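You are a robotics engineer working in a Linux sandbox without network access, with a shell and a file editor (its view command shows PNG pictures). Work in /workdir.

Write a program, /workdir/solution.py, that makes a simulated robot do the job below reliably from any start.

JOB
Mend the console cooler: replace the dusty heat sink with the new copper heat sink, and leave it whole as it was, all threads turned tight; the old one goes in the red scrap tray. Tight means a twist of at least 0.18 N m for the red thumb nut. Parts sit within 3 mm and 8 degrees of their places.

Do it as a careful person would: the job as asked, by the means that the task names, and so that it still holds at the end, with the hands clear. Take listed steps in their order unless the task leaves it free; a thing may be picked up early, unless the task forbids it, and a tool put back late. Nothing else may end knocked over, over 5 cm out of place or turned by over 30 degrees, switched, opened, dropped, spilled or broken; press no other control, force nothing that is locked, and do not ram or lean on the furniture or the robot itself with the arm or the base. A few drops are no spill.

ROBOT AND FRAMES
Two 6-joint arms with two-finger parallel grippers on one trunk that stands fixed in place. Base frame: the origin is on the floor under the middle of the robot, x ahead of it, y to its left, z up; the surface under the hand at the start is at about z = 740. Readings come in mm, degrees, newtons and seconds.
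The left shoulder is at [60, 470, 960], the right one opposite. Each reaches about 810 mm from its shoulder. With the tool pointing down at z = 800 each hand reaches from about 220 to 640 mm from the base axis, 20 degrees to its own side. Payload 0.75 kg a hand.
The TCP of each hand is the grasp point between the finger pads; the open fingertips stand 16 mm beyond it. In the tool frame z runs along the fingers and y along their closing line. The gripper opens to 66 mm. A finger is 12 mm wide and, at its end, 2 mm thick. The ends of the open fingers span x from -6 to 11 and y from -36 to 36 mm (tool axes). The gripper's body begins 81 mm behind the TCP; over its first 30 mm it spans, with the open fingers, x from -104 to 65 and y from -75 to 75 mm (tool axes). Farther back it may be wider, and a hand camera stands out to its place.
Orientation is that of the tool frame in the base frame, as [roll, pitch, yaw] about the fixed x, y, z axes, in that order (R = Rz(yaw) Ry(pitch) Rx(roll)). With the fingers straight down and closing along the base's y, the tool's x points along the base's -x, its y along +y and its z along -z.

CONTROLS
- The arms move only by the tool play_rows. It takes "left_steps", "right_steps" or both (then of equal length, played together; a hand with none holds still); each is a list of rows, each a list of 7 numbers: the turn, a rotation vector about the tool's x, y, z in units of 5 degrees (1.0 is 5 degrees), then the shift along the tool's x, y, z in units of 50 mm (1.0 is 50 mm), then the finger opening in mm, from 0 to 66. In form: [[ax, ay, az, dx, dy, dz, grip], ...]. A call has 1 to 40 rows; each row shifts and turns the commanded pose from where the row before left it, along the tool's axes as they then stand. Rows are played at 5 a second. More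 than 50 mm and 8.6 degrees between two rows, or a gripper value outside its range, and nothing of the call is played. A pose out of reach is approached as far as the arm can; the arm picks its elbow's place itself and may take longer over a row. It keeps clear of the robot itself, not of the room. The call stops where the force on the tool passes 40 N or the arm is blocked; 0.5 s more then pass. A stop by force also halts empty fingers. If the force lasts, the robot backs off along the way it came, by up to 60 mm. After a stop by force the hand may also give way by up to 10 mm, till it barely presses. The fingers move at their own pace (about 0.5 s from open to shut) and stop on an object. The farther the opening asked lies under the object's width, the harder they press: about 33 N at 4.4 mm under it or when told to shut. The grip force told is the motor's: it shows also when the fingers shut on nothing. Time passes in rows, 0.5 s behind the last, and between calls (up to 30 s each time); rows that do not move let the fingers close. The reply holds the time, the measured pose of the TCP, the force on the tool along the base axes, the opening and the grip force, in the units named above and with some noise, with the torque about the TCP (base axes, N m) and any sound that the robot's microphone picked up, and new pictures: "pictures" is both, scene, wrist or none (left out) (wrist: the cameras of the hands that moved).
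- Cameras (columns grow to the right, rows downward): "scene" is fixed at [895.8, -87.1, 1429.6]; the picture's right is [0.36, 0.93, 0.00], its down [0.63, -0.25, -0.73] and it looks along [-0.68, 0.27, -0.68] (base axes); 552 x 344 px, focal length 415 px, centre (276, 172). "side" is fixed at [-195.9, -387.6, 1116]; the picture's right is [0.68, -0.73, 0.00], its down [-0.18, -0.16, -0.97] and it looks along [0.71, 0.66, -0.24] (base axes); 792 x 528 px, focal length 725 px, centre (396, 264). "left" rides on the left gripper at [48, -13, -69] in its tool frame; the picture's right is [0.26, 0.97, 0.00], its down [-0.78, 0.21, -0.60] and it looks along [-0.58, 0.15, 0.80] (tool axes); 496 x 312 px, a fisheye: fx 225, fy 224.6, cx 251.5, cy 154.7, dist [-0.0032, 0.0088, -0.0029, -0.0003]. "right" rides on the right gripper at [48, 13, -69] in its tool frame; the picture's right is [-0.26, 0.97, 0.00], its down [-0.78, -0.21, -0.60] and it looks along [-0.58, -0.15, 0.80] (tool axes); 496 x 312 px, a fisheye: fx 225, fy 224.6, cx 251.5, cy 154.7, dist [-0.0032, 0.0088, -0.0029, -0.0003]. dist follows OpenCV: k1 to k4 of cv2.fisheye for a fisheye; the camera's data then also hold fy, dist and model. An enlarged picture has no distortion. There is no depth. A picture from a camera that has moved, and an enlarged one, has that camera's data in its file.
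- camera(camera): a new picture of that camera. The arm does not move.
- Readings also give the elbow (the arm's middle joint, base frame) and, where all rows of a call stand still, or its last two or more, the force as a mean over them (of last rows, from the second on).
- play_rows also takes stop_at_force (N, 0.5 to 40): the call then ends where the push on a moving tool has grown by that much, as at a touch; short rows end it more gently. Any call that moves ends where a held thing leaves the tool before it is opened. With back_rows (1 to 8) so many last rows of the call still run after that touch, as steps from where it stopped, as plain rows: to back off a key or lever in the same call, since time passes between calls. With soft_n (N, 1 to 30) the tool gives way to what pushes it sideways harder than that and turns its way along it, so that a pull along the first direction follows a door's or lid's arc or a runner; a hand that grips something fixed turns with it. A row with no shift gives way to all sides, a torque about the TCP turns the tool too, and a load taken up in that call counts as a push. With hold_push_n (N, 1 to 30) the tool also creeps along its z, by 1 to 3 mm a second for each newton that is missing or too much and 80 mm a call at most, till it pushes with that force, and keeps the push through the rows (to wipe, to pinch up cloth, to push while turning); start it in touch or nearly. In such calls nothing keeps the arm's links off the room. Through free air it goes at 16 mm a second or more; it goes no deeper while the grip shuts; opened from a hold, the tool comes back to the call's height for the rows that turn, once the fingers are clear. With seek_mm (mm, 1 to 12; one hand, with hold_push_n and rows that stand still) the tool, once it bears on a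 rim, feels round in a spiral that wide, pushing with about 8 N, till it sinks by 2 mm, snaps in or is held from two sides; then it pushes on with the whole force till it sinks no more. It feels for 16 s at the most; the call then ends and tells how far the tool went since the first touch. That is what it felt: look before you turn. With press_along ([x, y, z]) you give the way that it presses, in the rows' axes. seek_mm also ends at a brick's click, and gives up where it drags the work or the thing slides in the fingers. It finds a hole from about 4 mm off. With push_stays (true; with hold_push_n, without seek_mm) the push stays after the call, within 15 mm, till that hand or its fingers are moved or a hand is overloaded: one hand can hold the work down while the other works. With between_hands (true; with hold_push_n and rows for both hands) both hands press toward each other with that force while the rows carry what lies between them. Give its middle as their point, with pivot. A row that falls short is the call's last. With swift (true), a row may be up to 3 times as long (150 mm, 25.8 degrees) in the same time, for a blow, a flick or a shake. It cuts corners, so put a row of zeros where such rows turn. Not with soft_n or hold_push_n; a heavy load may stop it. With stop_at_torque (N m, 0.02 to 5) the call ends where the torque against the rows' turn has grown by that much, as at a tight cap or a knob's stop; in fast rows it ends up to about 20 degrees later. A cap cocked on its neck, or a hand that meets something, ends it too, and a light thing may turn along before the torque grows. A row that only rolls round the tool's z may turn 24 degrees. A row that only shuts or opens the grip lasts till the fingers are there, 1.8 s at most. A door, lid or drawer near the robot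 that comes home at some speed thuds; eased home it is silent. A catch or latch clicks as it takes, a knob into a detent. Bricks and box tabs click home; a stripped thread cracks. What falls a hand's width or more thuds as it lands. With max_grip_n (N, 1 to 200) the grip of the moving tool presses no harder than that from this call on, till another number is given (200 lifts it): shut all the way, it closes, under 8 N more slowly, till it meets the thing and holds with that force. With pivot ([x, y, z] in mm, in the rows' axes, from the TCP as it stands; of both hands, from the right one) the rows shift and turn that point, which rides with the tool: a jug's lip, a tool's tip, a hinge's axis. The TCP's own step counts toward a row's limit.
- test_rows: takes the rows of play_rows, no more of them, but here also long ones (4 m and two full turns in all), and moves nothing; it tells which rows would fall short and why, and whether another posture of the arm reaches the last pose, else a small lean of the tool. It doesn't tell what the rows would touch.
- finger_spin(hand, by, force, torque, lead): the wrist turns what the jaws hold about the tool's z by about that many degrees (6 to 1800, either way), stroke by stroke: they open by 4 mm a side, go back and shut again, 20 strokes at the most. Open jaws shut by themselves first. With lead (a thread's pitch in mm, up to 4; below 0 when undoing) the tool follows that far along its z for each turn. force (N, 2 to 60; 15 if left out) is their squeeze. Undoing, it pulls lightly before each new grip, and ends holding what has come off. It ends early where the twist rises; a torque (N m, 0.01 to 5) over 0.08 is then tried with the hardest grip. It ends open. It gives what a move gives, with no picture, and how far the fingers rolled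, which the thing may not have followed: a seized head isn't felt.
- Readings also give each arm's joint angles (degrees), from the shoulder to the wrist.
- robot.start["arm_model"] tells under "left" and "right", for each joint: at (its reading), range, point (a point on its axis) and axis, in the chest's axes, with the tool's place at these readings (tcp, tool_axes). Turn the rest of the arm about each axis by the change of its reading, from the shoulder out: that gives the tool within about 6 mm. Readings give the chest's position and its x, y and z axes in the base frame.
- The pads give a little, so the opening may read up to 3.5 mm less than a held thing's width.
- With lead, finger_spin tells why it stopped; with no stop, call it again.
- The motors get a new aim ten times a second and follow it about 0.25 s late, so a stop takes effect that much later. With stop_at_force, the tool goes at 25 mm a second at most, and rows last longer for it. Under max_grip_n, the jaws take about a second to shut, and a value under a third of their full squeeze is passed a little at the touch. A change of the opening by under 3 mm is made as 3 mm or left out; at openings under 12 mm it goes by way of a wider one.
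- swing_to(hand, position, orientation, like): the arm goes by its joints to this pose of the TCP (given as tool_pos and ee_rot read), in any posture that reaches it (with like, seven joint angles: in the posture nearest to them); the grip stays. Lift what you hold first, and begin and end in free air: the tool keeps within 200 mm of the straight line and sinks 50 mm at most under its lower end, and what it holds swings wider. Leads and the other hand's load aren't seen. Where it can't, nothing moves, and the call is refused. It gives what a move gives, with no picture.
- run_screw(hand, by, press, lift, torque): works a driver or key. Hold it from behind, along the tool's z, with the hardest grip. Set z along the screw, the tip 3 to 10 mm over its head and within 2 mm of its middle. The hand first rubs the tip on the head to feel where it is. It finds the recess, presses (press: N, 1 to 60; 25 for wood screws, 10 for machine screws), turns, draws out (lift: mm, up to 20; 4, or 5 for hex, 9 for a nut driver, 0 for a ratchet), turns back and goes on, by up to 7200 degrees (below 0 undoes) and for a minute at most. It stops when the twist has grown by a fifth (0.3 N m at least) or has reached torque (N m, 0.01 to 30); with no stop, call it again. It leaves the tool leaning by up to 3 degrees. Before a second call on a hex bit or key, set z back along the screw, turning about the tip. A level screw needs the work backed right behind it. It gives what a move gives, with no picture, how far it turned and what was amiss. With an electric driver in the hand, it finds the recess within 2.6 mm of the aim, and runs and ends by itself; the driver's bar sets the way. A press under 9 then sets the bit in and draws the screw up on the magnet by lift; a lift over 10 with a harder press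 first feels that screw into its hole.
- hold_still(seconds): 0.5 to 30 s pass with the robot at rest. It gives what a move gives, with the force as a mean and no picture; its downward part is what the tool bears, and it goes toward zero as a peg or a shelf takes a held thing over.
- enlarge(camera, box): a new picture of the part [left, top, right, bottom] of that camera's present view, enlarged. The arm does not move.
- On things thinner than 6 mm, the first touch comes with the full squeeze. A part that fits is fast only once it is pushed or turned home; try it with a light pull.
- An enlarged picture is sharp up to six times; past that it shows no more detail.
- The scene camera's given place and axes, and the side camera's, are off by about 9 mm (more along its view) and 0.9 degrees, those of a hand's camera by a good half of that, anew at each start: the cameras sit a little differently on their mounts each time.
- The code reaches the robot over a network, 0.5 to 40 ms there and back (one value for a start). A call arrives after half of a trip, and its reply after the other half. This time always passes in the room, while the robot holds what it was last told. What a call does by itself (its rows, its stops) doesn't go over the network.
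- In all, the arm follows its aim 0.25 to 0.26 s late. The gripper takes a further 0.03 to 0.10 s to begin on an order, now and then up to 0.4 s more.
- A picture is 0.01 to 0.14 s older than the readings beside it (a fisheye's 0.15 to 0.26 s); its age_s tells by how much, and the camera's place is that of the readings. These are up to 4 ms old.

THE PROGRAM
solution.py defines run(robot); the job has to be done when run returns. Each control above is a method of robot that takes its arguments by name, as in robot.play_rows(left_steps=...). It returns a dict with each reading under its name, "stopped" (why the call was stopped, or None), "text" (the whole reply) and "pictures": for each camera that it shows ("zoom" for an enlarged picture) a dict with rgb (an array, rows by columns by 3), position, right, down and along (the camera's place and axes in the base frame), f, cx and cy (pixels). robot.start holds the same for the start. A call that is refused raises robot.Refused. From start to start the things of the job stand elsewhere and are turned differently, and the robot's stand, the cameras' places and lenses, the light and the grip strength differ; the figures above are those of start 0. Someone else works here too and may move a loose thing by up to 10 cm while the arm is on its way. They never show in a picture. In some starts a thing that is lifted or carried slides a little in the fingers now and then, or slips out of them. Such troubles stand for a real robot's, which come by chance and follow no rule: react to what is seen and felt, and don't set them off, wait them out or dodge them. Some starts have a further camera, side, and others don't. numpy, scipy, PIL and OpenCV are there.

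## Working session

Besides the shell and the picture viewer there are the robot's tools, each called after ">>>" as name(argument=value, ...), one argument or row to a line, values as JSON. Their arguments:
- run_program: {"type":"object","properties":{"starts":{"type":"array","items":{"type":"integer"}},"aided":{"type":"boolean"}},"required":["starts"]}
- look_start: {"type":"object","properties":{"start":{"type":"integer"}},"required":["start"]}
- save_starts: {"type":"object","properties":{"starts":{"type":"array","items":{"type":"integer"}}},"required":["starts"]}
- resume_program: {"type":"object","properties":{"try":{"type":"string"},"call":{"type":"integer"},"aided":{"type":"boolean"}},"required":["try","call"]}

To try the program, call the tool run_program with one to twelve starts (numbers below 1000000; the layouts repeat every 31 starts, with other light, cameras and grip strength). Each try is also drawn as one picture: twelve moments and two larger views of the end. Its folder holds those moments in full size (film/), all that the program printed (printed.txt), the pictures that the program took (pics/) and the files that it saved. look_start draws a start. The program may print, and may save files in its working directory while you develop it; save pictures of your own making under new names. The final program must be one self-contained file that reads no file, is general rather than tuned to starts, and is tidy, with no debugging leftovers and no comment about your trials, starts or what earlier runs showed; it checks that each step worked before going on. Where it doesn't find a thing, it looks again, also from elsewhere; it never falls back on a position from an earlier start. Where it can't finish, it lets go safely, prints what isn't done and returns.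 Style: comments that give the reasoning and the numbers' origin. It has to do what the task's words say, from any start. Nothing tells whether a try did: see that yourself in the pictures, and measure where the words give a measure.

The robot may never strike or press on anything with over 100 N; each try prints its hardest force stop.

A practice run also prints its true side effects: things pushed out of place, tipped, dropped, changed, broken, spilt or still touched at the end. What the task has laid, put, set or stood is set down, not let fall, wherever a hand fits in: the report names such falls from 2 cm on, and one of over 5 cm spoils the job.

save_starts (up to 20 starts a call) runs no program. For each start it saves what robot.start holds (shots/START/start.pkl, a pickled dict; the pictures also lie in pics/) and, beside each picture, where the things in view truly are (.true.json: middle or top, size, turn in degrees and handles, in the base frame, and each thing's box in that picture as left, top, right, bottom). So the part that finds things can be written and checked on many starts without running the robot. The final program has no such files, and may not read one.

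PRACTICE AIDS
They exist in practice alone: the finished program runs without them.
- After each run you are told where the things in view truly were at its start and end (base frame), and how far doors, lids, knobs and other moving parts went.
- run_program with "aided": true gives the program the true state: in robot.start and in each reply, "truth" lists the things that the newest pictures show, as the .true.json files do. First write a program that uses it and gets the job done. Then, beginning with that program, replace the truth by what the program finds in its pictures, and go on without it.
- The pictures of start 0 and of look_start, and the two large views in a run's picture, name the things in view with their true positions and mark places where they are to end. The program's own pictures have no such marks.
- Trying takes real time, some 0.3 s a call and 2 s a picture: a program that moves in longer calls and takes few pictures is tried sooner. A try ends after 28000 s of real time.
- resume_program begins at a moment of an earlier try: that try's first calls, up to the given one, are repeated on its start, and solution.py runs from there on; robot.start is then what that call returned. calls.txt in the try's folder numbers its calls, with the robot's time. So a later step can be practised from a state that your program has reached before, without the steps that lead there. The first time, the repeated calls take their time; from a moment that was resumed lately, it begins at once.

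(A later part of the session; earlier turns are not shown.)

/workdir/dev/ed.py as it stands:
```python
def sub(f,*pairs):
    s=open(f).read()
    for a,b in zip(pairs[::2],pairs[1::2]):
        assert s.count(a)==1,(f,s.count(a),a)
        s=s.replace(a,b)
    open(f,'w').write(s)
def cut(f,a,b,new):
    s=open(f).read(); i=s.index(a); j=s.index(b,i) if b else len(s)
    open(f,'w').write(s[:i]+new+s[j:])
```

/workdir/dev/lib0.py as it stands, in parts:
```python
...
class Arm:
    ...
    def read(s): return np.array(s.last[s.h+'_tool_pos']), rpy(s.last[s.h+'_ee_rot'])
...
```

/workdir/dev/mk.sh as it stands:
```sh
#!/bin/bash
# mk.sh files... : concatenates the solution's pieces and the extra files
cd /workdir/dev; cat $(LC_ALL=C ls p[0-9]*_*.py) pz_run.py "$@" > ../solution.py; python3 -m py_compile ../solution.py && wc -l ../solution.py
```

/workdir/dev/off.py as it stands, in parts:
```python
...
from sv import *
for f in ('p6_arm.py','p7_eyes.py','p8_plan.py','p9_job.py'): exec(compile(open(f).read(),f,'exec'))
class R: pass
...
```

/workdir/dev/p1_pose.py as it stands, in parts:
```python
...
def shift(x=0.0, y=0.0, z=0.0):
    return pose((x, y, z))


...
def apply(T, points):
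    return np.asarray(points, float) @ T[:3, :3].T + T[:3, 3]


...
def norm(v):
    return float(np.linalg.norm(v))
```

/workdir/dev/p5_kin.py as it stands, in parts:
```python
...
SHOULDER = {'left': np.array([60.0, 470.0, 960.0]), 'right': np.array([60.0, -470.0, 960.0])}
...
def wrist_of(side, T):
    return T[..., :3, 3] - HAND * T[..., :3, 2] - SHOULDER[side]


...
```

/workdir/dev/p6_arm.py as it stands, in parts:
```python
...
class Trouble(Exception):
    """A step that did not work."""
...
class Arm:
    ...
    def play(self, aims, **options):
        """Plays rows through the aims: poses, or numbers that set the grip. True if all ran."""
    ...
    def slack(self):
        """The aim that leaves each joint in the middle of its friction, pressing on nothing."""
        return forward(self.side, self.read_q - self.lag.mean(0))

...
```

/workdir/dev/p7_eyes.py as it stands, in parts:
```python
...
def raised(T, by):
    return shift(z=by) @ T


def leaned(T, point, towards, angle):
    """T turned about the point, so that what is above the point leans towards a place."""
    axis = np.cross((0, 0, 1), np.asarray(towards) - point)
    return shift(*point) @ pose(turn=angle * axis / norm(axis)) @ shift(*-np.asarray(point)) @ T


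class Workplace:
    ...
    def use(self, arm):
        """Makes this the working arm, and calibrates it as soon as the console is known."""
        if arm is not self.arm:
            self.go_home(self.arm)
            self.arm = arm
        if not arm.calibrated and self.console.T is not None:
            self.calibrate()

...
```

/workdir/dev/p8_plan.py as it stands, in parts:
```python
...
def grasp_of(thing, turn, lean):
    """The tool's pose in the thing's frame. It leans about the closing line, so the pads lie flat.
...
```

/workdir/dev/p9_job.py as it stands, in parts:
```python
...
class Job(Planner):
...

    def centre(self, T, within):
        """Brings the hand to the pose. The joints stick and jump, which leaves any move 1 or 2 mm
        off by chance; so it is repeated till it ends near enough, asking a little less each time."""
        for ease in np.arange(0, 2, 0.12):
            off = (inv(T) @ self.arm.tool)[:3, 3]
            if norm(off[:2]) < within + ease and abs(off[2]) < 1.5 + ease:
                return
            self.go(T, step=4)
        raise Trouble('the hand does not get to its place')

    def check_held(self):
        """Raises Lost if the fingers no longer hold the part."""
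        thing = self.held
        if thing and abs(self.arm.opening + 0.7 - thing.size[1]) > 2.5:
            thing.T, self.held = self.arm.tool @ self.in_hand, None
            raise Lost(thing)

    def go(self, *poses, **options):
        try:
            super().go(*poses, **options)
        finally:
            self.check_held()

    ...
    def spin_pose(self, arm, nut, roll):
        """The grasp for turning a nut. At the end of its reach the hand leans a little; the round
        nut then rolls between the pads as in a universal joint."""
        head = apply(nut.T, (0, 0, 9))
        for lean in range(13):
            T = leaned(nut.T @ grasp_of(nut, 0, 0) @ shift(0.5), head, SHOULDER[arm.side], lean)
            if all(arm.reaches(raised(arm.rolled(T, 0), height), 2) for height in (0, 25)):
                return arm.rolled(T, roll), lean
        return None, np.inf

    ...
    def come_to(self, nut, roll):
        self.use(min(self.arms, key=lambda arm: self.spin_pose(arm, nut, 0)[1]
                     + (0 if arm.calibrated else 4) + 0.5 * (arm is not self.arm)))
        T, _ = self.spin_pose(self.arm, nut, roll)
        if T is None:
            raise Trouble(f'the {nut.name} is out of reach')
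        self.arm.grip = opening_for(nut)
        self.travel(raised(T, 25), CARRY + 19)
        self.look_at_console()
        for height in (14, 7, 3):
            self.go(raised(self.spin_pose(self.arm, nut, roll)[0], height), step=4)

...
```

View /workdir/runs/041_start20/film.png

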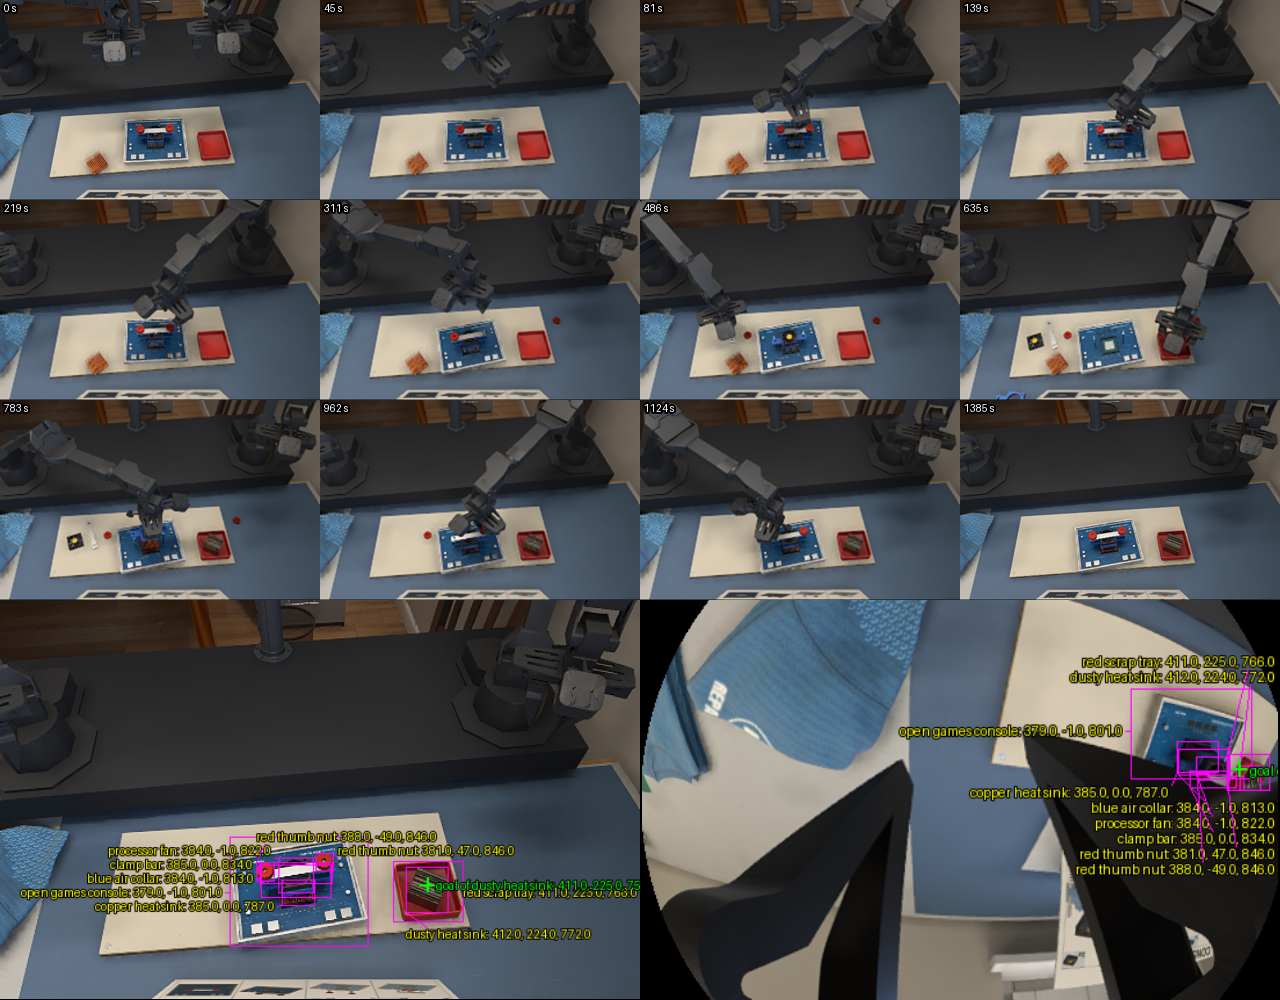

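```bash
cd /workdir/runs; grep -h "TEXT" 0{35,36,40,41}_*/log.txt | cut -c13-140 | sed 's/row [0-9]*/row N/' | sort | uniq -c | sort -rn | head; echo; for r in 0{35,36,40,41}_*; do grep " held p" $r/log.txt | python3 -c "
import sys,re
for l in sys.stdin:
    v=[float(x) for x in re.search(r'moved \[(.*)\]',l).group(1).split()]
    sh=float(re.search(r' (0\.\d\d) \d+ moved',l).group(1))
    if max(map(abs,v[:3]))>3.2 or max(map(abs,v[3:]))>3.5 or sh<0.5: print('$r',l.rstrip()[:110])
"; done | head -50
```

```text
     86   TEXT None ['stops so far: 1, the hardest at 40 N']
      9   TEXT None ['stops so far: 4, the hardest at 45 N']
      5   TEXT stopped in row N (right hand): the held thing left the tool; the commanded pose is now the measured one ['stopped in row 
      5   TEXT stopped in row N (right hand): the force on the tool passed its limit at 46 N (the readings are from after the stop); the
      5   TEXT stopped in row N (left hand): the held thing left the tool; the commanded pose is now the measured one ['stops so far: 1,
      4   TEXT stopped in row N (left hand): the held thing left the tool; the commanded pose is now the measured one ['stopped in row 5
      4   TEXT None ['stops so far: 7, the hardest at 56 N']
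      4   TEXT None ['stops so far: 5, the hardest at 56 N']
      4   TEXT None ['stops so far: 2, the hardest at 50 N']
      4   TEXT None ['stops so far: 1, the hardest at 50 N']

035_start1  250   393   held p42 fan 0.78 325 moved [-1.  -0.  -5.4  0.1 -1.9 -0.2]
035_start1  308   468   held p46 dusty heat sink 0.75 943 moved [-5.   0.   0.1  0.2  6.7  0.1]
035_start1  505   676   held p69 clamp bar 0.77 202 moved [-0.  -0.7 -0.   0.6  4.8  0.2]
035_start1  678   846   held p87 clamp bar 0.79 211 moved [ 0.4 -0.3  1.5  0.3 -6.2 -0.9]
035_start11  277   429   held p47 fan 0.87 326 moved [ 1.5  0.3 -5.3 -0.1 -1.2  0.1]
035_start18  596   814   held p82 clamp bar 0.73 241 moved [ 0.3 -0.3  4.8 -0.1 -1.2 -0. ]
035_start2  546   747   held p75 clamp bar 0.82 218 moved [-0.9  0.4 -3.3  0.8 -3.3 -0. ]
035_start30  319   481   held p45 dusty heat sink 0.89 938 moved [  5.8  -0.   -1.3  -0.1 -13.1   0.1]
035_start30  327   494   held p47 dusty heat sink 0.95 937 moved [-4.8 -0.3 -2.9 -0.  -1.7 -0.1]
035_start5  314   469   held p45 dusty heat sink 0.84 948 moved [ 0.4  0.  -3.7  0.1 -0.3 -0. ]
035_start5  463   650   held p66 fan 0.85 325 moved [-0.   0.  -5.4 -0.2  0.4 -0.1]
035_start5  536   729   held p74 first thumb nut 0.65 168 moved [-0.5 -0.1 -3.6  0.  -0.3  0. ]
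036_start25  575   776   held p74 first thumb nut 0.82 189 moved [-0.6  0.4  3.6  0.1 -0.1 -0.1]
036_start3  144   237   held p30 first thumb nut 0.42 184 moved [-0.  0.  0.  0.  0. -0.]
036_start3  149   244   held p31 first thumb nut 0.45 182 moved [ 0.2  0.  -0.5 -0.1 -3.5 -0. ]
036_start3  165   265   held p32 first thumb nut 0.45 190 moved [ 0.1 -0.   1.3  0.1 -0.5  0. ]
036_start3  193   304   held p33 first thumb nut 0.59 189 moved [ 3.7 -0.1  1.  -0.1 -6.2 -0. ]
036_start30  315   474   held p43 dusty heat sink 0.77 945 moved [-5.4 -0.   1.3 -0.   7.5 -0.2]
036_start31  278   451   held p41 air collar 0.73 451 moved [-0.7 -0.1 -1.4 -0.3  5.2  0.4]
036_start32  334   519   held p46 dusty heat sink 0.81 944 moved [-4.9  0.1  0.1  0.4  7.9  0.3]
036_start32  373   570   held p51 dusty heat sink 0.73 938 moved [ 0.4 -0.1 -3.8 -0.2 -1.8 -0.1]
036_start32  478   683   held p63 air collar 0.71 455 moved [ 6.2 -0.4 -1.3 -0.8 -2.   3. ]
036_start32  627   852   held p78 first thumb nut 0.65 172 moved [-6.5 -0.1 -0.4  0.1 -0.1  0. ]
036_start8  286   459   held p44 air collar 0.76 487 moved [-2.5 -0.1 -1.  -0.3  3.7  0.4]
036_start8  356   549   held p52 copper heat sink 0.86 951 moved [-3.9  0.2 -0.1  0.2  1.1 -0.6]
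040_start13  256   408   held p48 second thumb nut 0.63 167 moved [-0.2  0.2 -4.  -0.1  0.2  0. ]
040_start13  381   567   held p56 dusty heat sink 0.76 945 moved [-0.3  0.2 -5.9 -0.   0.2  0.1]
040_start13  418   616   held p62 copper heat sink 0.91 948 moved [-0.3  0.2 -5.1  0.  -0.1  0.1]
040_start15  441   648   held p61 air collar 0.73 454 moved [-0.2 -0.1 -1.3 -0.3  0.2 -3.6]
040_start16  324   492   held p45 air collar 0.26 486 moved [0. 0. 0. 0. 0. 0.]
040_start16  330   500   held p46 air collar 0.27 479 moved [0. 0. 0. 0. 0. 0.]
040_start16  336   507   held p47 air collar 0.28 479 moved [0. 0. 0. 0. 0. 0.]
040_start16  342   514   held p48 air collar 0.27 479 moved [0. 0. 0. 0. 0. 0.]
040_start16  348   522   held p49 air collar 0.26 479 moved [0. 0. 0. 0. 0. 0.]
040_start16  354   529   held p50 air collar 0.26 479 moved [0. 0. 0. 0. 0. 0.]
040_start16  360   536   held p51 air collar 0.26 479 moved [0. 0. 0. 0. 0. 0.]
040_start16  366   543   held p52 air collar 0.26 479 moved [0. 0. 0. 0. 0. 0.]
040_start16  372   550   held p53 air collar 0.27 479 moved [0. 0. 0. 0. 0. 0.]
040_start16  378   558   held p54 air collar 0.27 478 moved [0. 0. 0. 0. 0. 0.]
040_start30  395   590   held p53 dusty heat sink 0.73 941 moved [ 1.2 -0.3 -7.5 -0.1 -1.7  0.2]
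040_start30  714   968   held p91 second thumb nut 0.59 171 moved [-0.6  0.2 -6.  -0.1  0.3  0.1]
040_start9  450   666   held p60 air collar 0.78 480 moved [-1.   0.1 -0.8 -0.1  0.5 -5.2]
040_start9  492   712   held p64 fan 0.84 325 moved [-0.6  0.2 -6.2 -0.1 -2.8  0.1]
041_start16  553   743   held p72 fan 0.80 323 moved [ 0.3  0.1 -4.9  0.1  0.8  0.3]
041_start20  314   484   held p51 clamp bar 0.77 176 moved [ 0.4  1.1 -3.3 -0.2 -0.8  0.1]
041_start20  381   569   held p55 air collar 0.71 465 moved [-2.2 -1.2  4.4  0.1 -0.4  0. ]
041_start20  830  1094   held p99 second thumb nut 0.58 173 moved [-2.1 -0.2 -4.8 -0.  -0.4  0.2]
041_start49  245   377   held p37 clamp bar 0.81 160 moved [-0.   0.  -1.7  0.1  5.1  1. ]
```

```bash
cd /workdir/dev && python3 - <<'E'
exec(open('ed.py').read())
cut('p9_job.py','    def centre(self, T, within):','    def check_held(self):','''    def centre(self, T, within):
        """Brings the hand to the pose and leaves it slack there. The joints stick and jump, which
        leaves any move 1 or 2 mm off by chance; so it is repeated, asking a little less each time."""
        def is_there(ease):
            off = (inv(T) @ self.arm.tool)[:3, 3]
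            return norm(off[:2]) < within + ease and abs(off[2]) < 1.5 + ease

        for ease in np.arange(0, 2, 0.1):
            if is_there(ease) and self.arm.play([self.arm.slack()]) and is_there(ease + 0.5):
                return
            self.go(T, step=4)
        raise Trouble('the hand does not get to its place')

''')
sub('p9_job.py','''        nut then rolls between the pads as in a universal joint."""
        head = apply(nut.T, (0, 0, 9))
        for lean in range(13):
            T = leaned(nut.T @ grasp_of(nut, 0, 0) @ shift(0.5), head, SHOULDER[arm.side], lean)
''','''        nut then rolls between the pads as in a universal joint. The open fingertips, 20 mm off the
        axis, dip by 0.35 mm a degree, so the hand stays that much higher over the bar."""
        head = apply(nut.T, (0, 0, 9))
        for lean in range(13):
            T = leaned(nut.T @ grasp_of(nut, 0, 0) @ shift(0.5), head, SHOULDER[arm.side], lean)
            T = raised(T, 0.35 * lean)
''','''        self.use(min(self.arms, key=lambda arm: self.spin_pose(arm, nut, 0)[1]
                     + (0 if arm.calibrated else 4) + 0.5 * (arm is not self.arm)))
''','''        def strain(arm):
            """Leaning counts most; in the last 30 mm of its reach an arm also moves coarsely."""
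            T, lean = self.spin_pose(arm, nut, 0)
            return lean + (lean or max(norm(wrist_of(arm.side, T)) + 30 - arm.reach, 0) / 15)

        self.use(min(self.arms, key=lambda arm: strain(arm) + 0.5 * (arm is not self.arm)))
''')
E
sed -i 's/return lean + (lean or max(norm(wrist_of(arm.side, T)) + 30 - arm.reach, 0) \/ 15)/return 2 + lean if lean else max(norm(wrist_of(arm.side, T)) + 30 - arm.reach, 0) \/ 15/' p9_job.py; grep -n -A8 "def strain" p9_job.py; ./mk.sh x_dbg.py e9.py
```

```text
313:        def strain(arm):
314-            """Leaning counts most; in the last 30 mm of its reach an arm also moves coarsely."""
315-            T, lean = self.spin_pose(arm, nut, 0)
316-            return 2 + lean if lean else max(norm(wrist_of(arm.side, T)) + 30 - arm.reach, 0) / 15
317-
318-        self.use(min(self.arms, key=lambda arm: strain(arm) + 0.5 * (arm is not self.arm)))
319-        T, _ = self.spin_pose(self.arm, nut, roll)
320-        if T is None:
321-            raise Trouble(f'the {nut.name} is out of reach')
2006 ../solution.py
```

>>> run_program(
  starts=[20,1018,2001,3005,4011,5020,6033,7047,8052,9068,10074,11089],
  aided=true,
)

```text
start 20: the program ran to its end; ended at 1647 s after 1240 calls; force stops 0; side effects: none; picture: runs/042_start20/film.png
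truly, at the start (base frame, mm): open games console middle [366.0, 26.0, 801.0], turned -94.0 degrees; copper heat sink middle [431.0, -177.0, 768.0], turned 122.0 degrees; blue air collar middle [371.0, 26.0, 813.0], turned -94.0 degrees; processor fan middle [371.0, 26.0, 822.0], turned -94.0 degrees; clamp bar middle [371.0, 26.0, 834.0], turned -94.0 degrees; red thumb nut middle [374.0, 74.0, 846.0], turned -94.0 degrees; red thumb nut middle [367.0, -22.0, 846.0], turned -94.0 degrees; dusty heat sink middle [371.0, 26.0, 787.0], turned -94.0 degrees; scrap tray top [411.0, 225.0, 756.0], turned -92.0 degrees; beige job board middle [347.0, -18.0, 746.0], turned -92.0 degrees; red scrap tray middle [411.0, 225.0, 766.0], turned -92.0 degrees; console cooler leaflet middle [628.0, -9.0, 873.0], turned -97.0 degrees
truly, at the end (base frame, mm): open games console middle [360.0, 25.0, 801.0], turned -96.0 degrees; copper heat sink middle [366.0, 24.0, 787.0], turned 84.0 degrees; blue air collar middle [366.0, 25.0, 813.0], turned -96.0 degrees; processor fan middle [366.0, 25.0, 822.0], turned -96.0 degrees; clamp bar middle [365.0, 25.0, 834.0], turned -96.0 degrees; red thumb nut middle [370.0, 72.0, 846.0], turned -64.0 degrees; red thumb nut middle [361.0, -24.0, 847.0], turned 146.0 degrees; dusty heat sink middle [412.0, 223.0, 772.0], turned -33.0 degrees; scrap tray top [411.0, 225.0, 756.0], turned -92.0 degrees; red scrap tray middle [411.0, 225.0, 766.0], turned -92.0 degrees
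Trying again: the air collar is not where it was
done
cpu 63.53193314200001

start 1018: the program ran to its end; ended at 1292 s after 1013 calls; force stops 0; side effects: none; picture: runs/042_start1018/film.png
truly, at the start (base frame, mm): open games console middle [361.0, 71.0, 801.0], turned -84.0 degrees; copper heat sink middle [471.0, -107.0, 768.0], turned -14.0 degrees; blue air collar middle [366.0, 72.0, 813.0], turned -84.0 degrees; processor fan middle [366.0, 72.0, 822.0], turned -84.0 degrees; clamp bar middle [366.0, 72.0, 834.0], turned -84.0 degrees; red thumb nut middle [361.0, 120.0, 846.0], turned -84.0 degrees; red thumb nut middle [370.0, 24.0, 846.0], turned -84.0 degrees; dusty heat sink middle [366.0, 72.0, 787.0], turned -84.0 degrees; scrap tray top [449.0, 330.0, 756.0], turned -92.0 degrees; beige job board middle [384.0, 87.0, 746.0], turned -92.0 degrees; red scrap tray middle [449.0, 330.0, 766.0], turned -92.0 degrees; console cooler leaflet middle [688.0, 43.0, 873.0], turned -73.0 degrees
truly, at the end (base frame, mm): open games console middle [357.0, 74.0, 801.0], turned -84.0 degrees; copper heat sink middle [362.0, 75.0, 787.0], turned -84.0 degrees; blue air collar middle [362.0, 75.0, 813.0], turned -84.0 degrees; processor fan middle [362.0, 75.0, 822.0], turned -84.0 degrees; clamp bar middle [362.0, 74.0, 834.0], turned -84.0 degrees; red thumb nut middle [357.0, 122.0, 846.0], turned 27.0 degrees; red thumb nut middle [367.0, 27.0, 846.0], turned -96.0 degrees; dusty heat sink middle [450.0, 329.0, 772.0], turned -17.0 degrees; scrap tray top [449.0, 330.0, 756.0], turned -92.0 degrees; red scrap tray middle [449.0, 330.0, 766.0], turned -92.0 degrees; beige job board middle [384.0, 87.0, 746.0], turned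 -92.0 degrees
done
cpu 53.804871745

start 2001: the program ran to its end; ended at 1193 s after 924 calls; force stops 0; side effects: none; picture: runs/042_start2001/film.png
truly, at the start (base frame, mm): open games console middle [361.0, -135.0, 801.0], turned -133.0 degrees; copper heat sink middle [258.0, -269.0, 768.0], turned -37.0 degrees; blue air collar middle [365.0, -138.0, 813.0], turned -133.0 degrees; processor fan middle [365.0, -138.0, 822.0], turned -133.0 degrees; clamp bar middle [365.0, -138.0, 834.0], turned -133.0 degrees; red thumb nut middle [397.0, -103.0, 846.0], turned -133.0 degrees; red thumb nut middle [332.0, -174.0, 846.0], turned -133.0 degrees; dusty heat sink middle [365.0, -138.0, 787.0], turned -133.0 degrees; scrap tray top [553.0, -36.0, 756.0], turned -135.0 degrees; console cooler leaflet middle [562.0, -399.0, 873.0], turned -152.0 degrees; beige job board middle [340.0, -169.0, 746.0], turned -135.0 degrees; red scrap tray middle [553.0, -36.0, 766.0], turned -135.0 degrees
truly, at the end (base frame, mm): open games console middle [358.0, -138.0, 801.0], turned -134.0 degrees; copper heat sink middle [362.0, -142.0, 787.0], turned 46.0 degrees; blue air collar middle [362.0, -141.0, 813.0], turned -134.0 degrees; processor fan middle [362.0, -141.0, 822.0], turned -134.0 degrees; clamp bar middle [363.0, -141.0, 834.0], turned -134.0 degrees; red thumb nut middle [395.0, -107.0, 846.0], turned 61.0 degrees; red thumb nut middle [329.0, -176.0, 846.0], turned 125.0 degrees; dusty heat sink middle [554.0, -33.0, 772.0], turned 60.0 degrees; scrap tray top [553.0, -36.0, 756.0], turned -135.0 degrees; console cooler leaflet middle [562.0, -399.0, 873.0], turned -152.0 degrees; beige job board middle [340.0, -169.0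, 746.0], turned -135.0 degrees
done
cpu 44.511141871

start 3005: the program ran to its end; ended at 1376 s after 1028 calls; force stops 0; side effects: none; picture: runs/042_start3005/film.png
truly, at the start (base frame, mm): open games console middle [370.0, 24.0, 801.0], turned -97.0 degrees; copper heat sink middle [453.0, -146.0, 768.0], turned -86.0 degrees; blue air collar middle [375.0, 24.0, 813.0], turned -97.0 degrees; processor fan middle [375.0, 24.0, 822.0], turned -97.0 degrees; clamp bar middle [375.0, 24.0, 834.0], turned -97.0 degrees; red thumb nut middle [381.0, 72.0, 846.0], turned -97.0 degrees; red thumb nut middle [370.0, -24.0, 846.0], turned -97.0 degrees; dusty heat sink middle [375.0, 24.0, 787.0], turned -97.0 degrees; scrap tray top [418.0, 277.0, 756.0], turned -86.0 degrees; red scrap tray middle [418.0, 277.0, 766.0], turned -86.0 degrees; beige job board middle [381.0, 29.0, 746.0], turned -86.0 degrees; console cooler leaflet middle [682.0, 102.0, 873.0], turned -97.0 degrees
truly, at the end (base frame, mm): open games console middle [366.0, 30.0, 801.0], turned -94.0 degrees; copper heat sink middle [372.0, 29.0, 787.0], turned 85.0 degrees; blue air collar middle [371.0, 30.0, 813.0], turned -94.0 degrees; processor fan middle [372.0, 30.0, 822.0], turned -94.0 degrees; clamp bar middle [372.0, 30.0, 834.0], turned -94.0 degrees; red thumb nut middle [375.0, 77.0, 846.0], turned -1.0 degrees; red thumb nut middle [367.0, -19.0, 846.0], turned 124.0 degrees; dusty heat sink middle [421.0, 276.0, 772.0], turned -26.0 degrees; scrap tray top [418.0, 278.0, 756.0], turned -86.0 degrees; red scrap tray middle [418.0, 278.0, 766.0], turned -86.0 degrees
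done
cpu 51.841972131

start 4011: the program ran to its end; ended at 1217 s after 942 calls; force stops 0; side effects: none; picture: runs/042_start4011/film.png
truly, at the start (base frame, mm): open games console middle [341.0, 63.0, 801.0], turned -90.0 degrees; copper heat sink middle [446.0, -211.0, 768.0], turned -111.0 degrees; blue air collar middle [346.0, 63.0, 813.0], turned -90.0 degrees; processor fan middle [346.0, 63.0, 822.0], turned -90.0 degrees; clamp bar middle [346.0, 63.0, 834.0], turned -90.0 degrees; red thumb nut middle [346.0, 111.0, 846.0], turned -90.0 degrees; red thumb nut middle [347.0, 15.0, 846.0], turned -90.0 degrees; dusty heat sink middle [346.0, 63.0, 787.0], turned -90.0 degrees; scrap tray top [431.0, 273.0, 756.0], turned -95.0 degrees; beige job board middle [355.0, 34.0, 746.0], turned -95.0 degrees; red scrap tray middle [431.0, 273.0, 766.0], turned -95.0 degrees; console cooler leaflet middle [665.0, 102.0, 873.0], turned -92.0 degrees
truly, at the end (base frame, mm): open games console middle [338.0, 64.0, 801.0], turned -90.0 degrees; copper heat sink middle [343.0, 65.0, 787.0], turned 90.0 degrees; blue air collar middle [344.0, 64.0, 813.0], turned -90.0 degrees; processor fan middle [344.0, 64.0, 822.0], turned -90.0 degrees; clamp bar middle [344.0, 64.0, 834.0], turned -90.0 degrees; red thumb nut middle [344.0, 112.0, 846.0], turned -18.0 degrees; red thumb nut middle [343.0, 16.0, 846.0], turned 82.0 degrees; dusty heat sink middle [432.0, 274.0, 772.0], turned -35.0 degrees; scrap tray top [432.0, 273.0, 756.0], turned -95.0 degrees; red scrap tray middle [432.0, 273.0, 766.0], turned -95.0 degrees
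done
cpu 49.175619821000005

start 5020: the program ran to its end; ended at 1663 s after 1262 calls; force stops 0; side effects: none; picture: runs/042_start5020/film.png
truly, at the start (base frame, mm): open games console middle [370.0, 24.0, 801.0], turned -97.0 degrees; copper heat sink middle [453.0, -146.0, 768.0], turned -86.0 degrees; blue air collar middle [375.0, 24.0, 813.0], turned -97.0 degrees; processor fan middle [375.0, 24.0, 822.0], turned -97.0 degrees; clamp bar middle [375.0, 24.0, 834.0], turned -97.0 degrees; red thumb nut middle [381.0, 72.0, 846.0], turned -97.0 degrees; red thumb nut middle [370.0, -24.0, 846.0], turned -97.0 degrees; dusty heat sink middle [375.0, 24.0, 787.0], turned -97.0 degrees; scrap tray top [418.0, 277.0, 756.0], turned -86.0 degrees; beige job board middle [381.0, 29.0, 746.0], turned -86.0 degrees; red scrap tray middle [418.0, 277.0, 766.0], turned -86.0 degrees; console cooler leaflet middle [682.0, 102.0, 873.0], turned -97.0 degrees
truly, at the end (base frame, mm): open games console middle [369.0, 25.0, 801.0], turned -97.0 degrees; copper heat sink middle [374.0, 24.0, 787.0], turned 83.0 degrees; blue air collar middle [374.0, 25.0, 813.0], turned -97.0 degrees; processor fan middle [373.0, 24.0, 822.0], turned -97.0 degrees; clamp bar middle [374.0, 25.0, 834.0], turned -97.0 degrees; red thumb nut middle [380.0, 72.0, 846.0], turned -46.0 degrees; red thumb nut middle [368.0, -24.0, 846.0], turned 160.0 degrees; dusty heat sink middle [421.0, 277.0, 772.0], turned -26.0 degrees; scrap tray top [418.0, 278.0, 756.0], turned -86.0 degrees; red scrap tray middle [418.0, 278.0, 766.0], turned -86.0 degrees
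Trying again: the second thumb nut is not where it was
Trying again: the second thumb nut is not where it was
done
cpu 73.213066444

start 6033: the program ran to its end; ended at 1337 s after 1043 calls; force stops 0; side effects: none; picture: runs/042_start6033/film.png
truly, at the start (base frame, mm): open games console middle [387.0, 86.0, 801.0], turned -97.0 degrees; copper heat sink middle [528.0, -214.0, 766.0], turned 82.0 degrees; blue air collar middle [392.0, 86.0, 813.0], turned -97.0 degrees; processor fan middle [392.0, 86.0, 822.0], turned -97.0 degrees; clamp bar middle [392.0, 86.0, 834.0], turned -97.0 degrees; red thumb nut middle [398.0, 133.0, 846.0], turned -97.0 degrees; red thumb nut middle [386.0, 38.0, 846.0], turned -97.0 degrees; dusty heat sink middle [392.0, 86.0, 787.0], turned -97.0 degrees; scrap tray top [453.0, 292.0, 756.0], turned -90.0 degrees; red scrap tray middle [453.0, 292.0, 766.0], turned -90.0 degrees; beige job board middle [399.0, 47.0, 746.0], turned -90.0 degrees
truly, at the end (base frame, mm): open games console middle [381.0, 88.0, 801.0], turned -98.0 degrees; copper heat sink middle [387.0, 87.0, 787.0], turned 82.0 degrees; blue air collar middle [387.0, 86.0, 813.0], turned -98.0 degrees; processor fan middle [387.0, 86.0, 822.0], turned -98.0 degrees; clamp bar middle [386.0, 87.0, 834.0], turned -98.0 degrees; red thumb nut middle [393.0, 135.0, 846.0], turned -5.0 degrees; red thumb nut middle [380.0, 40.0, 846.0], turned 92.0 degrees; dusty heat sink middle [453.0, 293.0, 772.0], turned -30.0 degrees; scrap tray top [453.0, 292.0, 756.0], turned -90.0 degrees; red scrap tray middle [453.0, 292.0, 766.0], turned -90.0 degrees
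Trying again: the dusty heat sink is not where it was
done
cpu 53.81496671

start 7047: the program ran to its end; ended at 1235 s after 970 calls; force stops 0; side effects: none; picture: runs/042_start7047/film.png
truly, at the start (base frame, mm): open games console middle [381.0, -128.0, 801.0], turned -135.0 degrees; copper heat sink middle [295.0, -289.0, 768.0], turned 146.0 degrees; blue air collar middle [384.0, -132.0, 813.0], turned -135.0 degrees; processor fan middle [384.0, -132.0, 822.0], turned -135.0 degrees; clamp bar middle [384.0, -132.0, 834.0], turned -135.0 degrees; red thumb nut middle [418.0, -98.0, 846.0], turned -135.0 degrees; red thumb nut middle [350.0, -166.0, 846.0], turned -135.0 degrees; dusty heat sink middle [384.0, -132.0, 787.0], turned -135.0 degrees; scrap tray top [554.0, -32.0, 756.0], turned -139.0 degrees; console cooler leaflet middle [553.0, -348.0, 873.0], turned -141.0 degrees; beige job board middle [333.0, -150.0, 746.0], turned -139.0 degrees; red scrap tray middle [554.0, -32.0, 766.0], turned -139.0 degrees
truly, at the end (base frame, mm): open games console middle [380.0, -129.0, 801.0], turned -135.0 degrees; copper heat sink middle [383.0, -132.0, 787.0], turned -135.0 degrees; blue air collar middle [384.0, -133.0, 813.0], turned -136.0 degrees; processor fan middle [383.0, -133.0, 822.0], turned -136.0 degrees; clamp bar middle [384.0, -132.0, 834.0], turned -136.0 degrees; red thumb nut middle [418.0, -99.0, 846.0], turned 90.0 degrees; red thumb nut middle [349.0, -166.0, 846.0], turned -50.0 degrees; dusty heat sink middle [557.0, -29.0, 772.0], turned 70.0 degrees; scrap tray top [555.0, -32.0, 756.0], turned -139.0 degrees; console cooler leaflet middle [569.0, -360.0, 873.0], turned -137.0 degrees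; beige job board middle [333.0, -150.0, 746.0], turned -139.0 degrees
Trying again: the second thumb nut is not where it was
done
cpu 48.653093533

start 8052: the program ran to its end; ended at 1295 s after 949 calls; force stops 0; side effects: none; picture: runs/042_start8052/film.png
truly, at the start (base frame, mm): open games console middle [373.0, 37.0, 801.0], turned -87.0 degrees; copper heat sink middle [484.0, -210.0, 768.0], turned -79.0 degrees; blue air collar middle [378.0, 37.0, 813.0], turned -87.0 degrees; processor fan middle [378.0, 37.0, 822.0], turned -87.0 degrees; clamp bar middle [378.0, 37.0, 834.0], turned -87.0 degrees; red thumb nut middle [375.0, 85.0, 846.0], turned -87.0 degrees; red thumb nut middle [380.0, -11.0, 846.0], turned -87.0 degrees; dusty heat sink middle [378.0, 37.0, 787.0], turned -87.0 degrees; scrap tray top [464.0, 298.0, 756.0], turned -95.0 degrees; beige job board middle [388.0, 58.0, 746.0], turned -95.0 degrees; red scrap tray middle [464.0, 298.0, 766.0], turned -95.0 degrees; console cooler leaflet middle [698.0, 96.0, 873.0], turned -82.0 degrees
truly, at the end (base frame, mm): open games console middle [367.0, 37.0, 801.0], turned -88.0 degrees; copper heat sink middle [372.0, 37.0, 787.0], turned 92.0 degrees; blue air collar middle [372.0, 37.0, 813.0], turned -88.0 degrees; processor fan middle [372.0, 37.0, 822.0], turned -88.0 degrees; clamp bar middle [372.0, 37.0, 834.0], turned -88.0 degrees; red thumb nut middle [370.0, 85.0, 846.0], turned 106.0 degrees; red thumb nut middle [374.0, -11.0, 846.0], turned 6.0 degrees; dusty heat sink middle [464.0, 300.0, 772.0], turned -20.0 degrees; scrap tray top [464.0, 298.0, 756.0], turned -95.0 degrees; red scrap tray middle [464.0, 298.0, 766.0], turned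 -95.0 degrees; beige job board middle [388.0, 59.0, 746.0], turned -95.0 degrees
done
cpu 50.057088292

start 9068: the program ran to its end; ended at 1393 s after 1047 calls; force stops 0; side effects: none; picture: runs/042_start9068/film.png
truly, at the start (base frame, mm): open games console middle [378.0, 38.0, 801.0], turned -87.0 degrees; copper heat sink middle [473.0, -139.0, 768.0], turned 0.0 degrees; blue air collar middle [383.0, 38.0, 813.0], turned -87.0 degrees; processor fan middle [383.0, 38.0, 822.0], turned -87.0 degrees; clamp bar middle [383.0, 38.0, 834.0], turned -87.0 degrees; red thumb nut middle [381.0, 86.0, 846.0], turned -87.0 degrees; red thumb nut middle [385.0, -10.0, 846.0], turned -87.0 degrees; dusty heat sink middle [383.0, 38.0, 787.0], turned -87.0 degrees; scrap tray top [396.0, 260.0, 756.0], turned -84.0 degrees; red scrap tray middle [396.0, 260.0, 766.0], turned -84.0 degrees; beige job board middle [365.0, 11.0, 746.0], turned -84.0 degrees; console cooler leaflet middle [648.0, 89.0, 873.0], turned -95.0 degrees
truly, at the end (base frame, mm): open games console middle [374.0, 37.0, 801.0], turned -87.0 degrees; copper heat sink middle [379.0, 38.0, 787.0], turned -87.0 degrees; blue air collar middle [379.0, 38.0, 813.0], turned -87.0 degrees; processor fan middle [379.0, 38.0, 822.0], turned -87.0 degrees; clamp bar middle [380.0, 38.0, 834.0], turned -87.0 degrees; red thumb nut middle [377.0, 86.0, 846.0], turned -58.0 degrees; red thumb nut middle [381.0, -10.0, 846.0], turned 13.0 degrees; dusty heat sink middle [398.0, 258.0, 772.0], turned -40.0 degrees; scrap tray top [396.0, 260.0, 756.0], turned -84.0 degrees; red scrap tray middle [396.0, 260.0, 766.0], turned -84.0 degrees
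done
cpu 55.284625451000004

start 10074: the program ran to its end; ended at 1426 s after 1156 calls; force stops 0; side effects: none; picture: runs/042_start10074/film.png
truly, at the start (base frame, mm): open games console middle [405.0, -120.0, 801.0], turned -114.0 degrees; copper heat sink middle [354.0, -321.0, 768.0], turned 79.0 degrees; blue air collar middle [409.0, -122.0, 813.0], turned -114.0 degrees; processor fan middle [409.0, -122.0, 822.0], turned -114.0 degrees; clamp bar middle [409.0, -122.0, 834.0], turned -114.0 degrees; red thumb nut middle [428.0, -78.0, 846.0], turned -114.0 degrees; red thumb nut middle [390.0, -166.0, 846.0], turned -114.0 degrees; dusty heat sink middle [409.0, -122.0, 787.0], turned -114.0 degrees; scrap tray top [595.0, 49.0, 756.0], turned -126.0 degrees; console cooler leaflet middle [608.0, -374.0, 873.0], turned -133.0 degrees; beige job board middle [406.0, -116.0, 746.0], turned -126.0 degrees; red scrap tray middle [595.0, 49.0, 766.0], turned -126.0 degrees
truly, at the end (base frame, mm): open games console middle [403.0, -121.0, 801.0], turned -114.0 degrees; copper heat sink middle [408.0, -123.0, 787.0], turned 66.0 degrees; blue air collar middle [408.0, -123.0, 813.0], turned -114.0 degrees; processor fan middle [408.0, -123.0, 822.0], turned -114.0 degrees; clamp bar middle [409.0, -123.0, 834.0], turned -114.0 degrees; red thumb nut middle [427.0, -79.0, 847.0], turned -173.0 degrees; red thumb nut middle [388.0, -167.0, 846.0], turned -12.0 degrees; dusty heat sink middle [597.0, 47.0, 772.0], turned -36.0 degrees; scrap tray top [595.0, 49.0, 756.0], turned -126.0 degrees; console cooler leaflet middle [608.0, -374.0, 873.0], turned -133.0 degrees; beige job board middle [405.0, -116.0, 746.0],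 turned -126.0 degrees
Trying again: the dusty heat sink did not land where the ground should be
done
cpu 56.577288419

start 11089: the program ran to its end; ended at 1378 s after 1037 calls; force stops 0; side effects: none; picture: runs/042_start11089/film.png
truly, at the start (base frame, mm): open games console middle [357.0, 28.0, 801.0], turned -87.0 degrees; copper heat sink middle [464.0, -182.0, 768.0], turned 62.0 degrees; blue air collar middle [362.0, 28.0, 813.0], turned -87.0 degrees; processor fan middle [362.0, 28.0, 822.0], turned -87.0 degrees; clamp bar middle [362.0, 28.0, 834.0], turned -87.0 degrees; red thumb nut middle [359.0, 76.0, 846.0], turned -87.0 degrees; red thumb nut middle [365.0, -20.0, 846.0], turned -87.0 degrees; dusty heat sink middle [362.0, 28.0, 787.0], turned -87.0 degrees; scrap tray top [420.0, 281.0, 756.0], turned -89.0 degrees; red scrap tray middle [420.0, 281.0, 766.0], turned -89.0 degrees; console cooler leaflet middle [663.0, 105.0, 873.0], turned -93.0 degrees; beige job board middle [367.0, 36.0, 746.0], turned -89.0 degrees
truly, at the end (base frame, mm): open games console middle [352.0, 30.0, 801.0], turned -86.0 degrees; copper heat sink middle [356.0, 31.0, 787.0], turned 94.0 degrees; blue air collar middle [357.0, 31.0, 813.0], turned -86.0 degrees; processor fan middle [357.0, 31.0, 822.0], turned -86.0 degrees; clamp bar middle [357.0, 31.0, 834.0], turned -86.0 degrees; red thumb nut middle [353.0, 78.0, 846.0], turned -2.0 degrees; red thumb nut middle [360.0, -18.0, 846.0], turned 8.0 degrees; dusty heat sink middle [422.0, 281.0, 772.0], turned -30.0 degrees; scrap tray top [420.0, 282.0, 756.0], turned -89.0 degrees; red scrap tray middle [420.0, 282.0, 766.0], turned -89.0 degrees
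done
cpu 50.67734922
```

```bash
cd /workdir/runs; for s in 20 5020 6033 7047; do echo == $s; grep -B7 -A7 "RECOVER" 042_start$s/log.txt | cut -c1-300; done
```

```text
== 20
 362   529   lower None 2:1.6(-0.1,-0.2)3 0:0.9(0.1,0.2)4
 371   536   grip 53.2 18.2 [-0.1, -1.8, 0.5] [369.1  29.1 824.2]
 372   537   lift miss [-0.9 -0.2 -1.6] [3.6, 7.3, -4.8] 53.2
 373   538   lift miss [-1.1 -0.1 -4.8] [1.3, 3.0, -6.7] 53.2
 374   540   lift miss [-1.  -0.1 -3.5] [-0.2, -0.3, -5.1] 53.2
 375   542    TEXT stopped in row 4 (right hand): the held thing left the tool; the commanded pose is now the measured one []
 375   542   lift miss [-0.1  0.9 -2. ] [-2.4, -3.2, 0.0] 24.6
 375   542 RECOVER the air collar is not where it was | console 365 26 801 y-94 t0; copper 431 -177 768 y122 t0; collar 369 25 813 y-93 t0; fan 306 -262 759 y58 t0; bar 309 -190 756 y-33 t0; nut 308 249 759 y67 t0; nut 335 -135 759 y75 t0; dusty  370 26 787 y-94 t0; tray 411 225 766 y-92 t0
 377   545   lift miss [0.9 1.1 6. ] [2.4, 1.1, -5.6] 36.4
 382   549   fit p54 console 0.87 775 moved [-0.3  0.2  0.8  0.  -0.  -0.1]
 382   549   fit p54 air collar 0.66 575 moved [ 0.   0.3 -1.6  1.1 -0.6  0.4]
 382   549   plan air collar right lean 3 [ 555. -283.  740.] -17 True
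 387   555   fit p55 console 0.78 551 moved [ 0.3 -0.1 -0.7 -0.   0.1  0.1]
 391   558   lower None 2:2.8(0.5,0.5)3 0:1.0(0.8,1.0)3
 393   561   grip 53.2 19.7 [0.8, 1.1, 0.3] [369.4  30.5 822.9]
== 5020
 693   936   fit p80 first thumb nut 0.55 211 moved [-0.1 -0.3 -0.3 -0.1  0.1 -0. ]
 693   936   rise 0.2 -> -0.0
 694   938   twist first thumb nut -164:0.04 -160:0.01 -157:0.04 -153:0.10 -141:0.08 -129:0.06 -117:0.08 -105:0.10 -93:0.08 -81:0.06 -69:0.06 -57:0.06 -45:0.04 -33:0.04 -21:0.07 -9:0.06 3:0.05 15:0.09 27:0.06
 694   938 STEP screw on the second thumb nut
 694   938   plan second thumb nut right lean 0 [368. -24. 839.] -97 True
 696   943   plan second thumb nut right lean 0 [368. -24. 839.] -97 True
 700   949   fit p81 second thumb nut 0.03 216 moved [ 0.9  2.9  0.  -0.  -0.  -0. ]
 700   949 RECOVER the second thumb nut is not where it was | console 370 25 801 y-96 t0; copper 375 25 787 y84 t0; collar 375 25 813 y-96 t0; fan 375 25 822 y-96 t0; bar 376 26 835 y-96 t0; nut 380 73 846 y79 t0; nut 311 -182 759 y69 t0; dusty  421 277 772 y-26 t0; tray 418 278 766 y-86 t0
 701   951   lift miss [1.4 1.9 4.5] [0.9, 0.5, -7.1] 66.0
 706   956   cand p82 second thumb nut [('0.03', 308, -184), ('0.02', 421, -41)]
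 709   960   cand p83 second thumb nut [('0.36', 380, 240), ('0.32', 402, 106), ('0.26', 372, 70), ('0.26', 442, 238)]
 713   966   cand p84 second thumb nut [('0.14', 394, 303), ('0.09', 397, 263), ('0.08', 400, 326)]
 715   968   fit p85 second thumb nut 0.22 216 moved [-0.7  6.3 14.7 -0.4 -0.9  0. ]
 717   969   fit p86 second thumb nut 0.45 50 moved [ 7.4  1.8 10.9  0.4 -0.2 -0. ]
 719   970   fit p87 second thumb nut 0.26 72 moved [ 0.4 -1.  -0.7  0.8  0.2 -0.2]
--
 778  1028   cand p109 second thumb nut [('0.13', 399, 306), ('0.08', 390, 285), ('0.07', 400, 262)]
 780  1029   fit p110 second thumb nut 0.25 119 moved [-4.2  1.4 -5.2 -0.6 -0.6 -0.1]
 782  1030   fit p111 second thumb nut 0.26 117 moved [-1.3  2.2  4.6  0.6  1.1  0.1]
 784  1032   fit p112 second thumb nut 0.46 105 moved [-4.8  7.7 11.7 -1.8  1.6  1.3]
 784  1032   plan second thumb nut left lean 33 [368. -24. 839.] -157 True
 786  1039   plan second thumb nut left lean 33 [368. -24. 839.] -157 True
 790  1047   fit p113 second thumb nut 0.28 118 moved [-3.1 -5.8 -4.2  0.2 -0.1 -0.7]
 790  1047 RECOVER the second thumb nut is not where it was | console 370 25 801 y-96 t0; copper 375 25 787 y84 t0; collar 375 25 813 y-96 t0; fan 375 25 822 y-96 t0; bar 376 26 835 y-96 t0; nut 380 73 846 y79 t0; nut 311 -182 759 y69 t0; dusty  421 277 772 y-26 t0; tray 418 278 766 y-86 t0
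 791  1049   lift miss [ 0.4 -1.7  4.3] [2.9, -1.5, -5.7] 65.8
 796  1055   cand p114 second thumb nut [('0.04', 446, 310), ('0.04', 451, 250), ('0.03', 469, 309)]
 799  1058   cand p115 second thumb nut [('0.36', 380, 240), ('0.31', 402, 106), ('0.26', 372, 70), ('0.26', 442, 238)]
 803  1062   cand p116 second thumb nut [('0.05', 446, 311), ('0.03', 400, 308), ('0.03', 451, 251)]
 807  1067   cand p117 second thumb nut [('0.06', 446, 309), ('0.05', 419, 309), ('0.05', 434, 331)]
 809  1068   fit p118 second thumb nut 0.31 95 moved [-0.6 -1.7  2.   0.6  0.   0.1]
 811  1070   fit p119 second thumb nut 0.00 0 moved [-2.1 -5.9 -2.1 -0.  -0.1 -0. ]
== 6033
 351   513   lower None 2:-0.1(-0.2,0.3)4 0:-1.0(-0.4,0.2)-5
 353   516   grip 53.5 18.8 [3.1, -2.7, -0.8] [399.5  85.2 808.1]
 354   517   lift miss [ 0.2  0.5 -2.5] [0.7, 0.0, -6.4] 53.5
 355   518   lift miss [-0.1  0.4 -4.3] [2.6, -2.4, -8.7] 53.5
 356   520   lift miss [-0.4  0.7 -3.1] [4.0, -3.7, -6.7] 53.5
 357   522    TEXT stopped in row 4 (left hand): the held thing left the tool; the commanded pose is now the measured one []
 357   522   lift miss [-0.4 -0.4 -0.8] [-1.8, 1.1, -0.8] 23.9
 357   522 RECOVER the dusty heat sink is not where it was | console 386 87 801 y-97 t0; copper 529 -214 766 y82 t21; collar 388 426 750 y0 t0; fan 619 404 747 y-150 t0; bar 546 386 744 y105 t0; nut 483 386 747 y53 t0; nut 476 434 747 y137 t0; dusty  391 86 787 y-97 t0; tray 453 292 766 y-90 t0
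 359   524   lift miss [ 1.4 -1.7  7.7] [0.2, 0.0, -5.3] 35.9
 364   530   fit p43 console 0.91 937 moved [-0.1 -0.1  0.  -0.2 -0.1  0. ]
 364   530   fit p43 dusty heat sink 0.81 1023 moved [ 0.4 -0.5 -0.6 -1.2 -0.2 -0.1]
 364   530   plan dusty heat sink left lean 0 [461. 293. 753.] -30 True
 369   536   fit p44 console 0.82 646 moved [-0.   0.3 -0.   0.1  0.  -0. ]
 373   540   lower None 2:2.3(0.3,-1.3)4 0:0.2(0.8,-1.0)3
 375   542   grip 53.5 19.6 [-0.8, 0.7, -0.1] [400.   84.6 808.9]
== 7047
 702   911   fit p77 console 0.92 548 moved [ 0.1 -0.2  0.2  0.1 -0.2 -0.1]
 702   911   fit p77 first thumb nut 0.73 215 moved [ 0.2  0.1 -0.6  0.1 -0.  -0. ]
 702   911   rise -0.1 -> 0.0
 703   912   twist first thumb nut -163:0.06 -161:0.04 -157:0.03 -153:0.04 -141:0.06 -129:0.08 -117:0.06 -105:0.07 -93:0.03 -81:0.04 -69:0.07 -57:0.09 -45:0.10 -33:0.05 -21:0.07 -9:0.12 3:0.11 15:0.10 27:0.07
 703   912 STEP screw on the second thumb nut
 703   912   plan second thumb nut right lean 0 [ 347. -168.  839.] -45 True
 707   918   fit p78 second thumb nut 0.11 216 moved [-19.5   0.7  -0.1  -0.    0.   -0. ]
 707   918 RECOVER the second thumb nut is not where it was | console 381 -129 801 y-135 t0; copper 384 -132 787 y-135 t0; collar 384 -133 813 y-135 t0; fan 384 -133 822 y-135 t0; bar 385 -132 835 y-135 t0; nut 418 -98 846 y152 t0; nut 535 -218 747 y113 t0; dusty  557 -29 772 y70 t0; tray 555 -32 76
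 708   921   lift miss [ 1.  -0.9  2. ] [0.5, 1.1, -5.5] 66.1
 713   926   cand p79 second thumb nut [('0.43', 526, -225), ('0.04', 589, -59), ('0.02', 568, -74)]
 715   928   fit p80 second thumb nut 0.60 221 moved [ 7.1  1.8 -2.1  0.1 -0.4 -0.1]
 715   928   plan second thumb nut right lean 6 [ 347. -168.  839.] -135 True
 719   936   fit p81 second thumb nut 0.50 215 moved [-2.6 -0.   2.7 -1.2 -2.   0.2]
 722   939   fit p82 second thumb nut 0.53 214 moved [-0.1  0.2 -1.  -0.2 -0.3  0. ]
 726   943   lower None 2:1.1(0.2,-0.1)3 0:0.3(0.7,0.6)3
```

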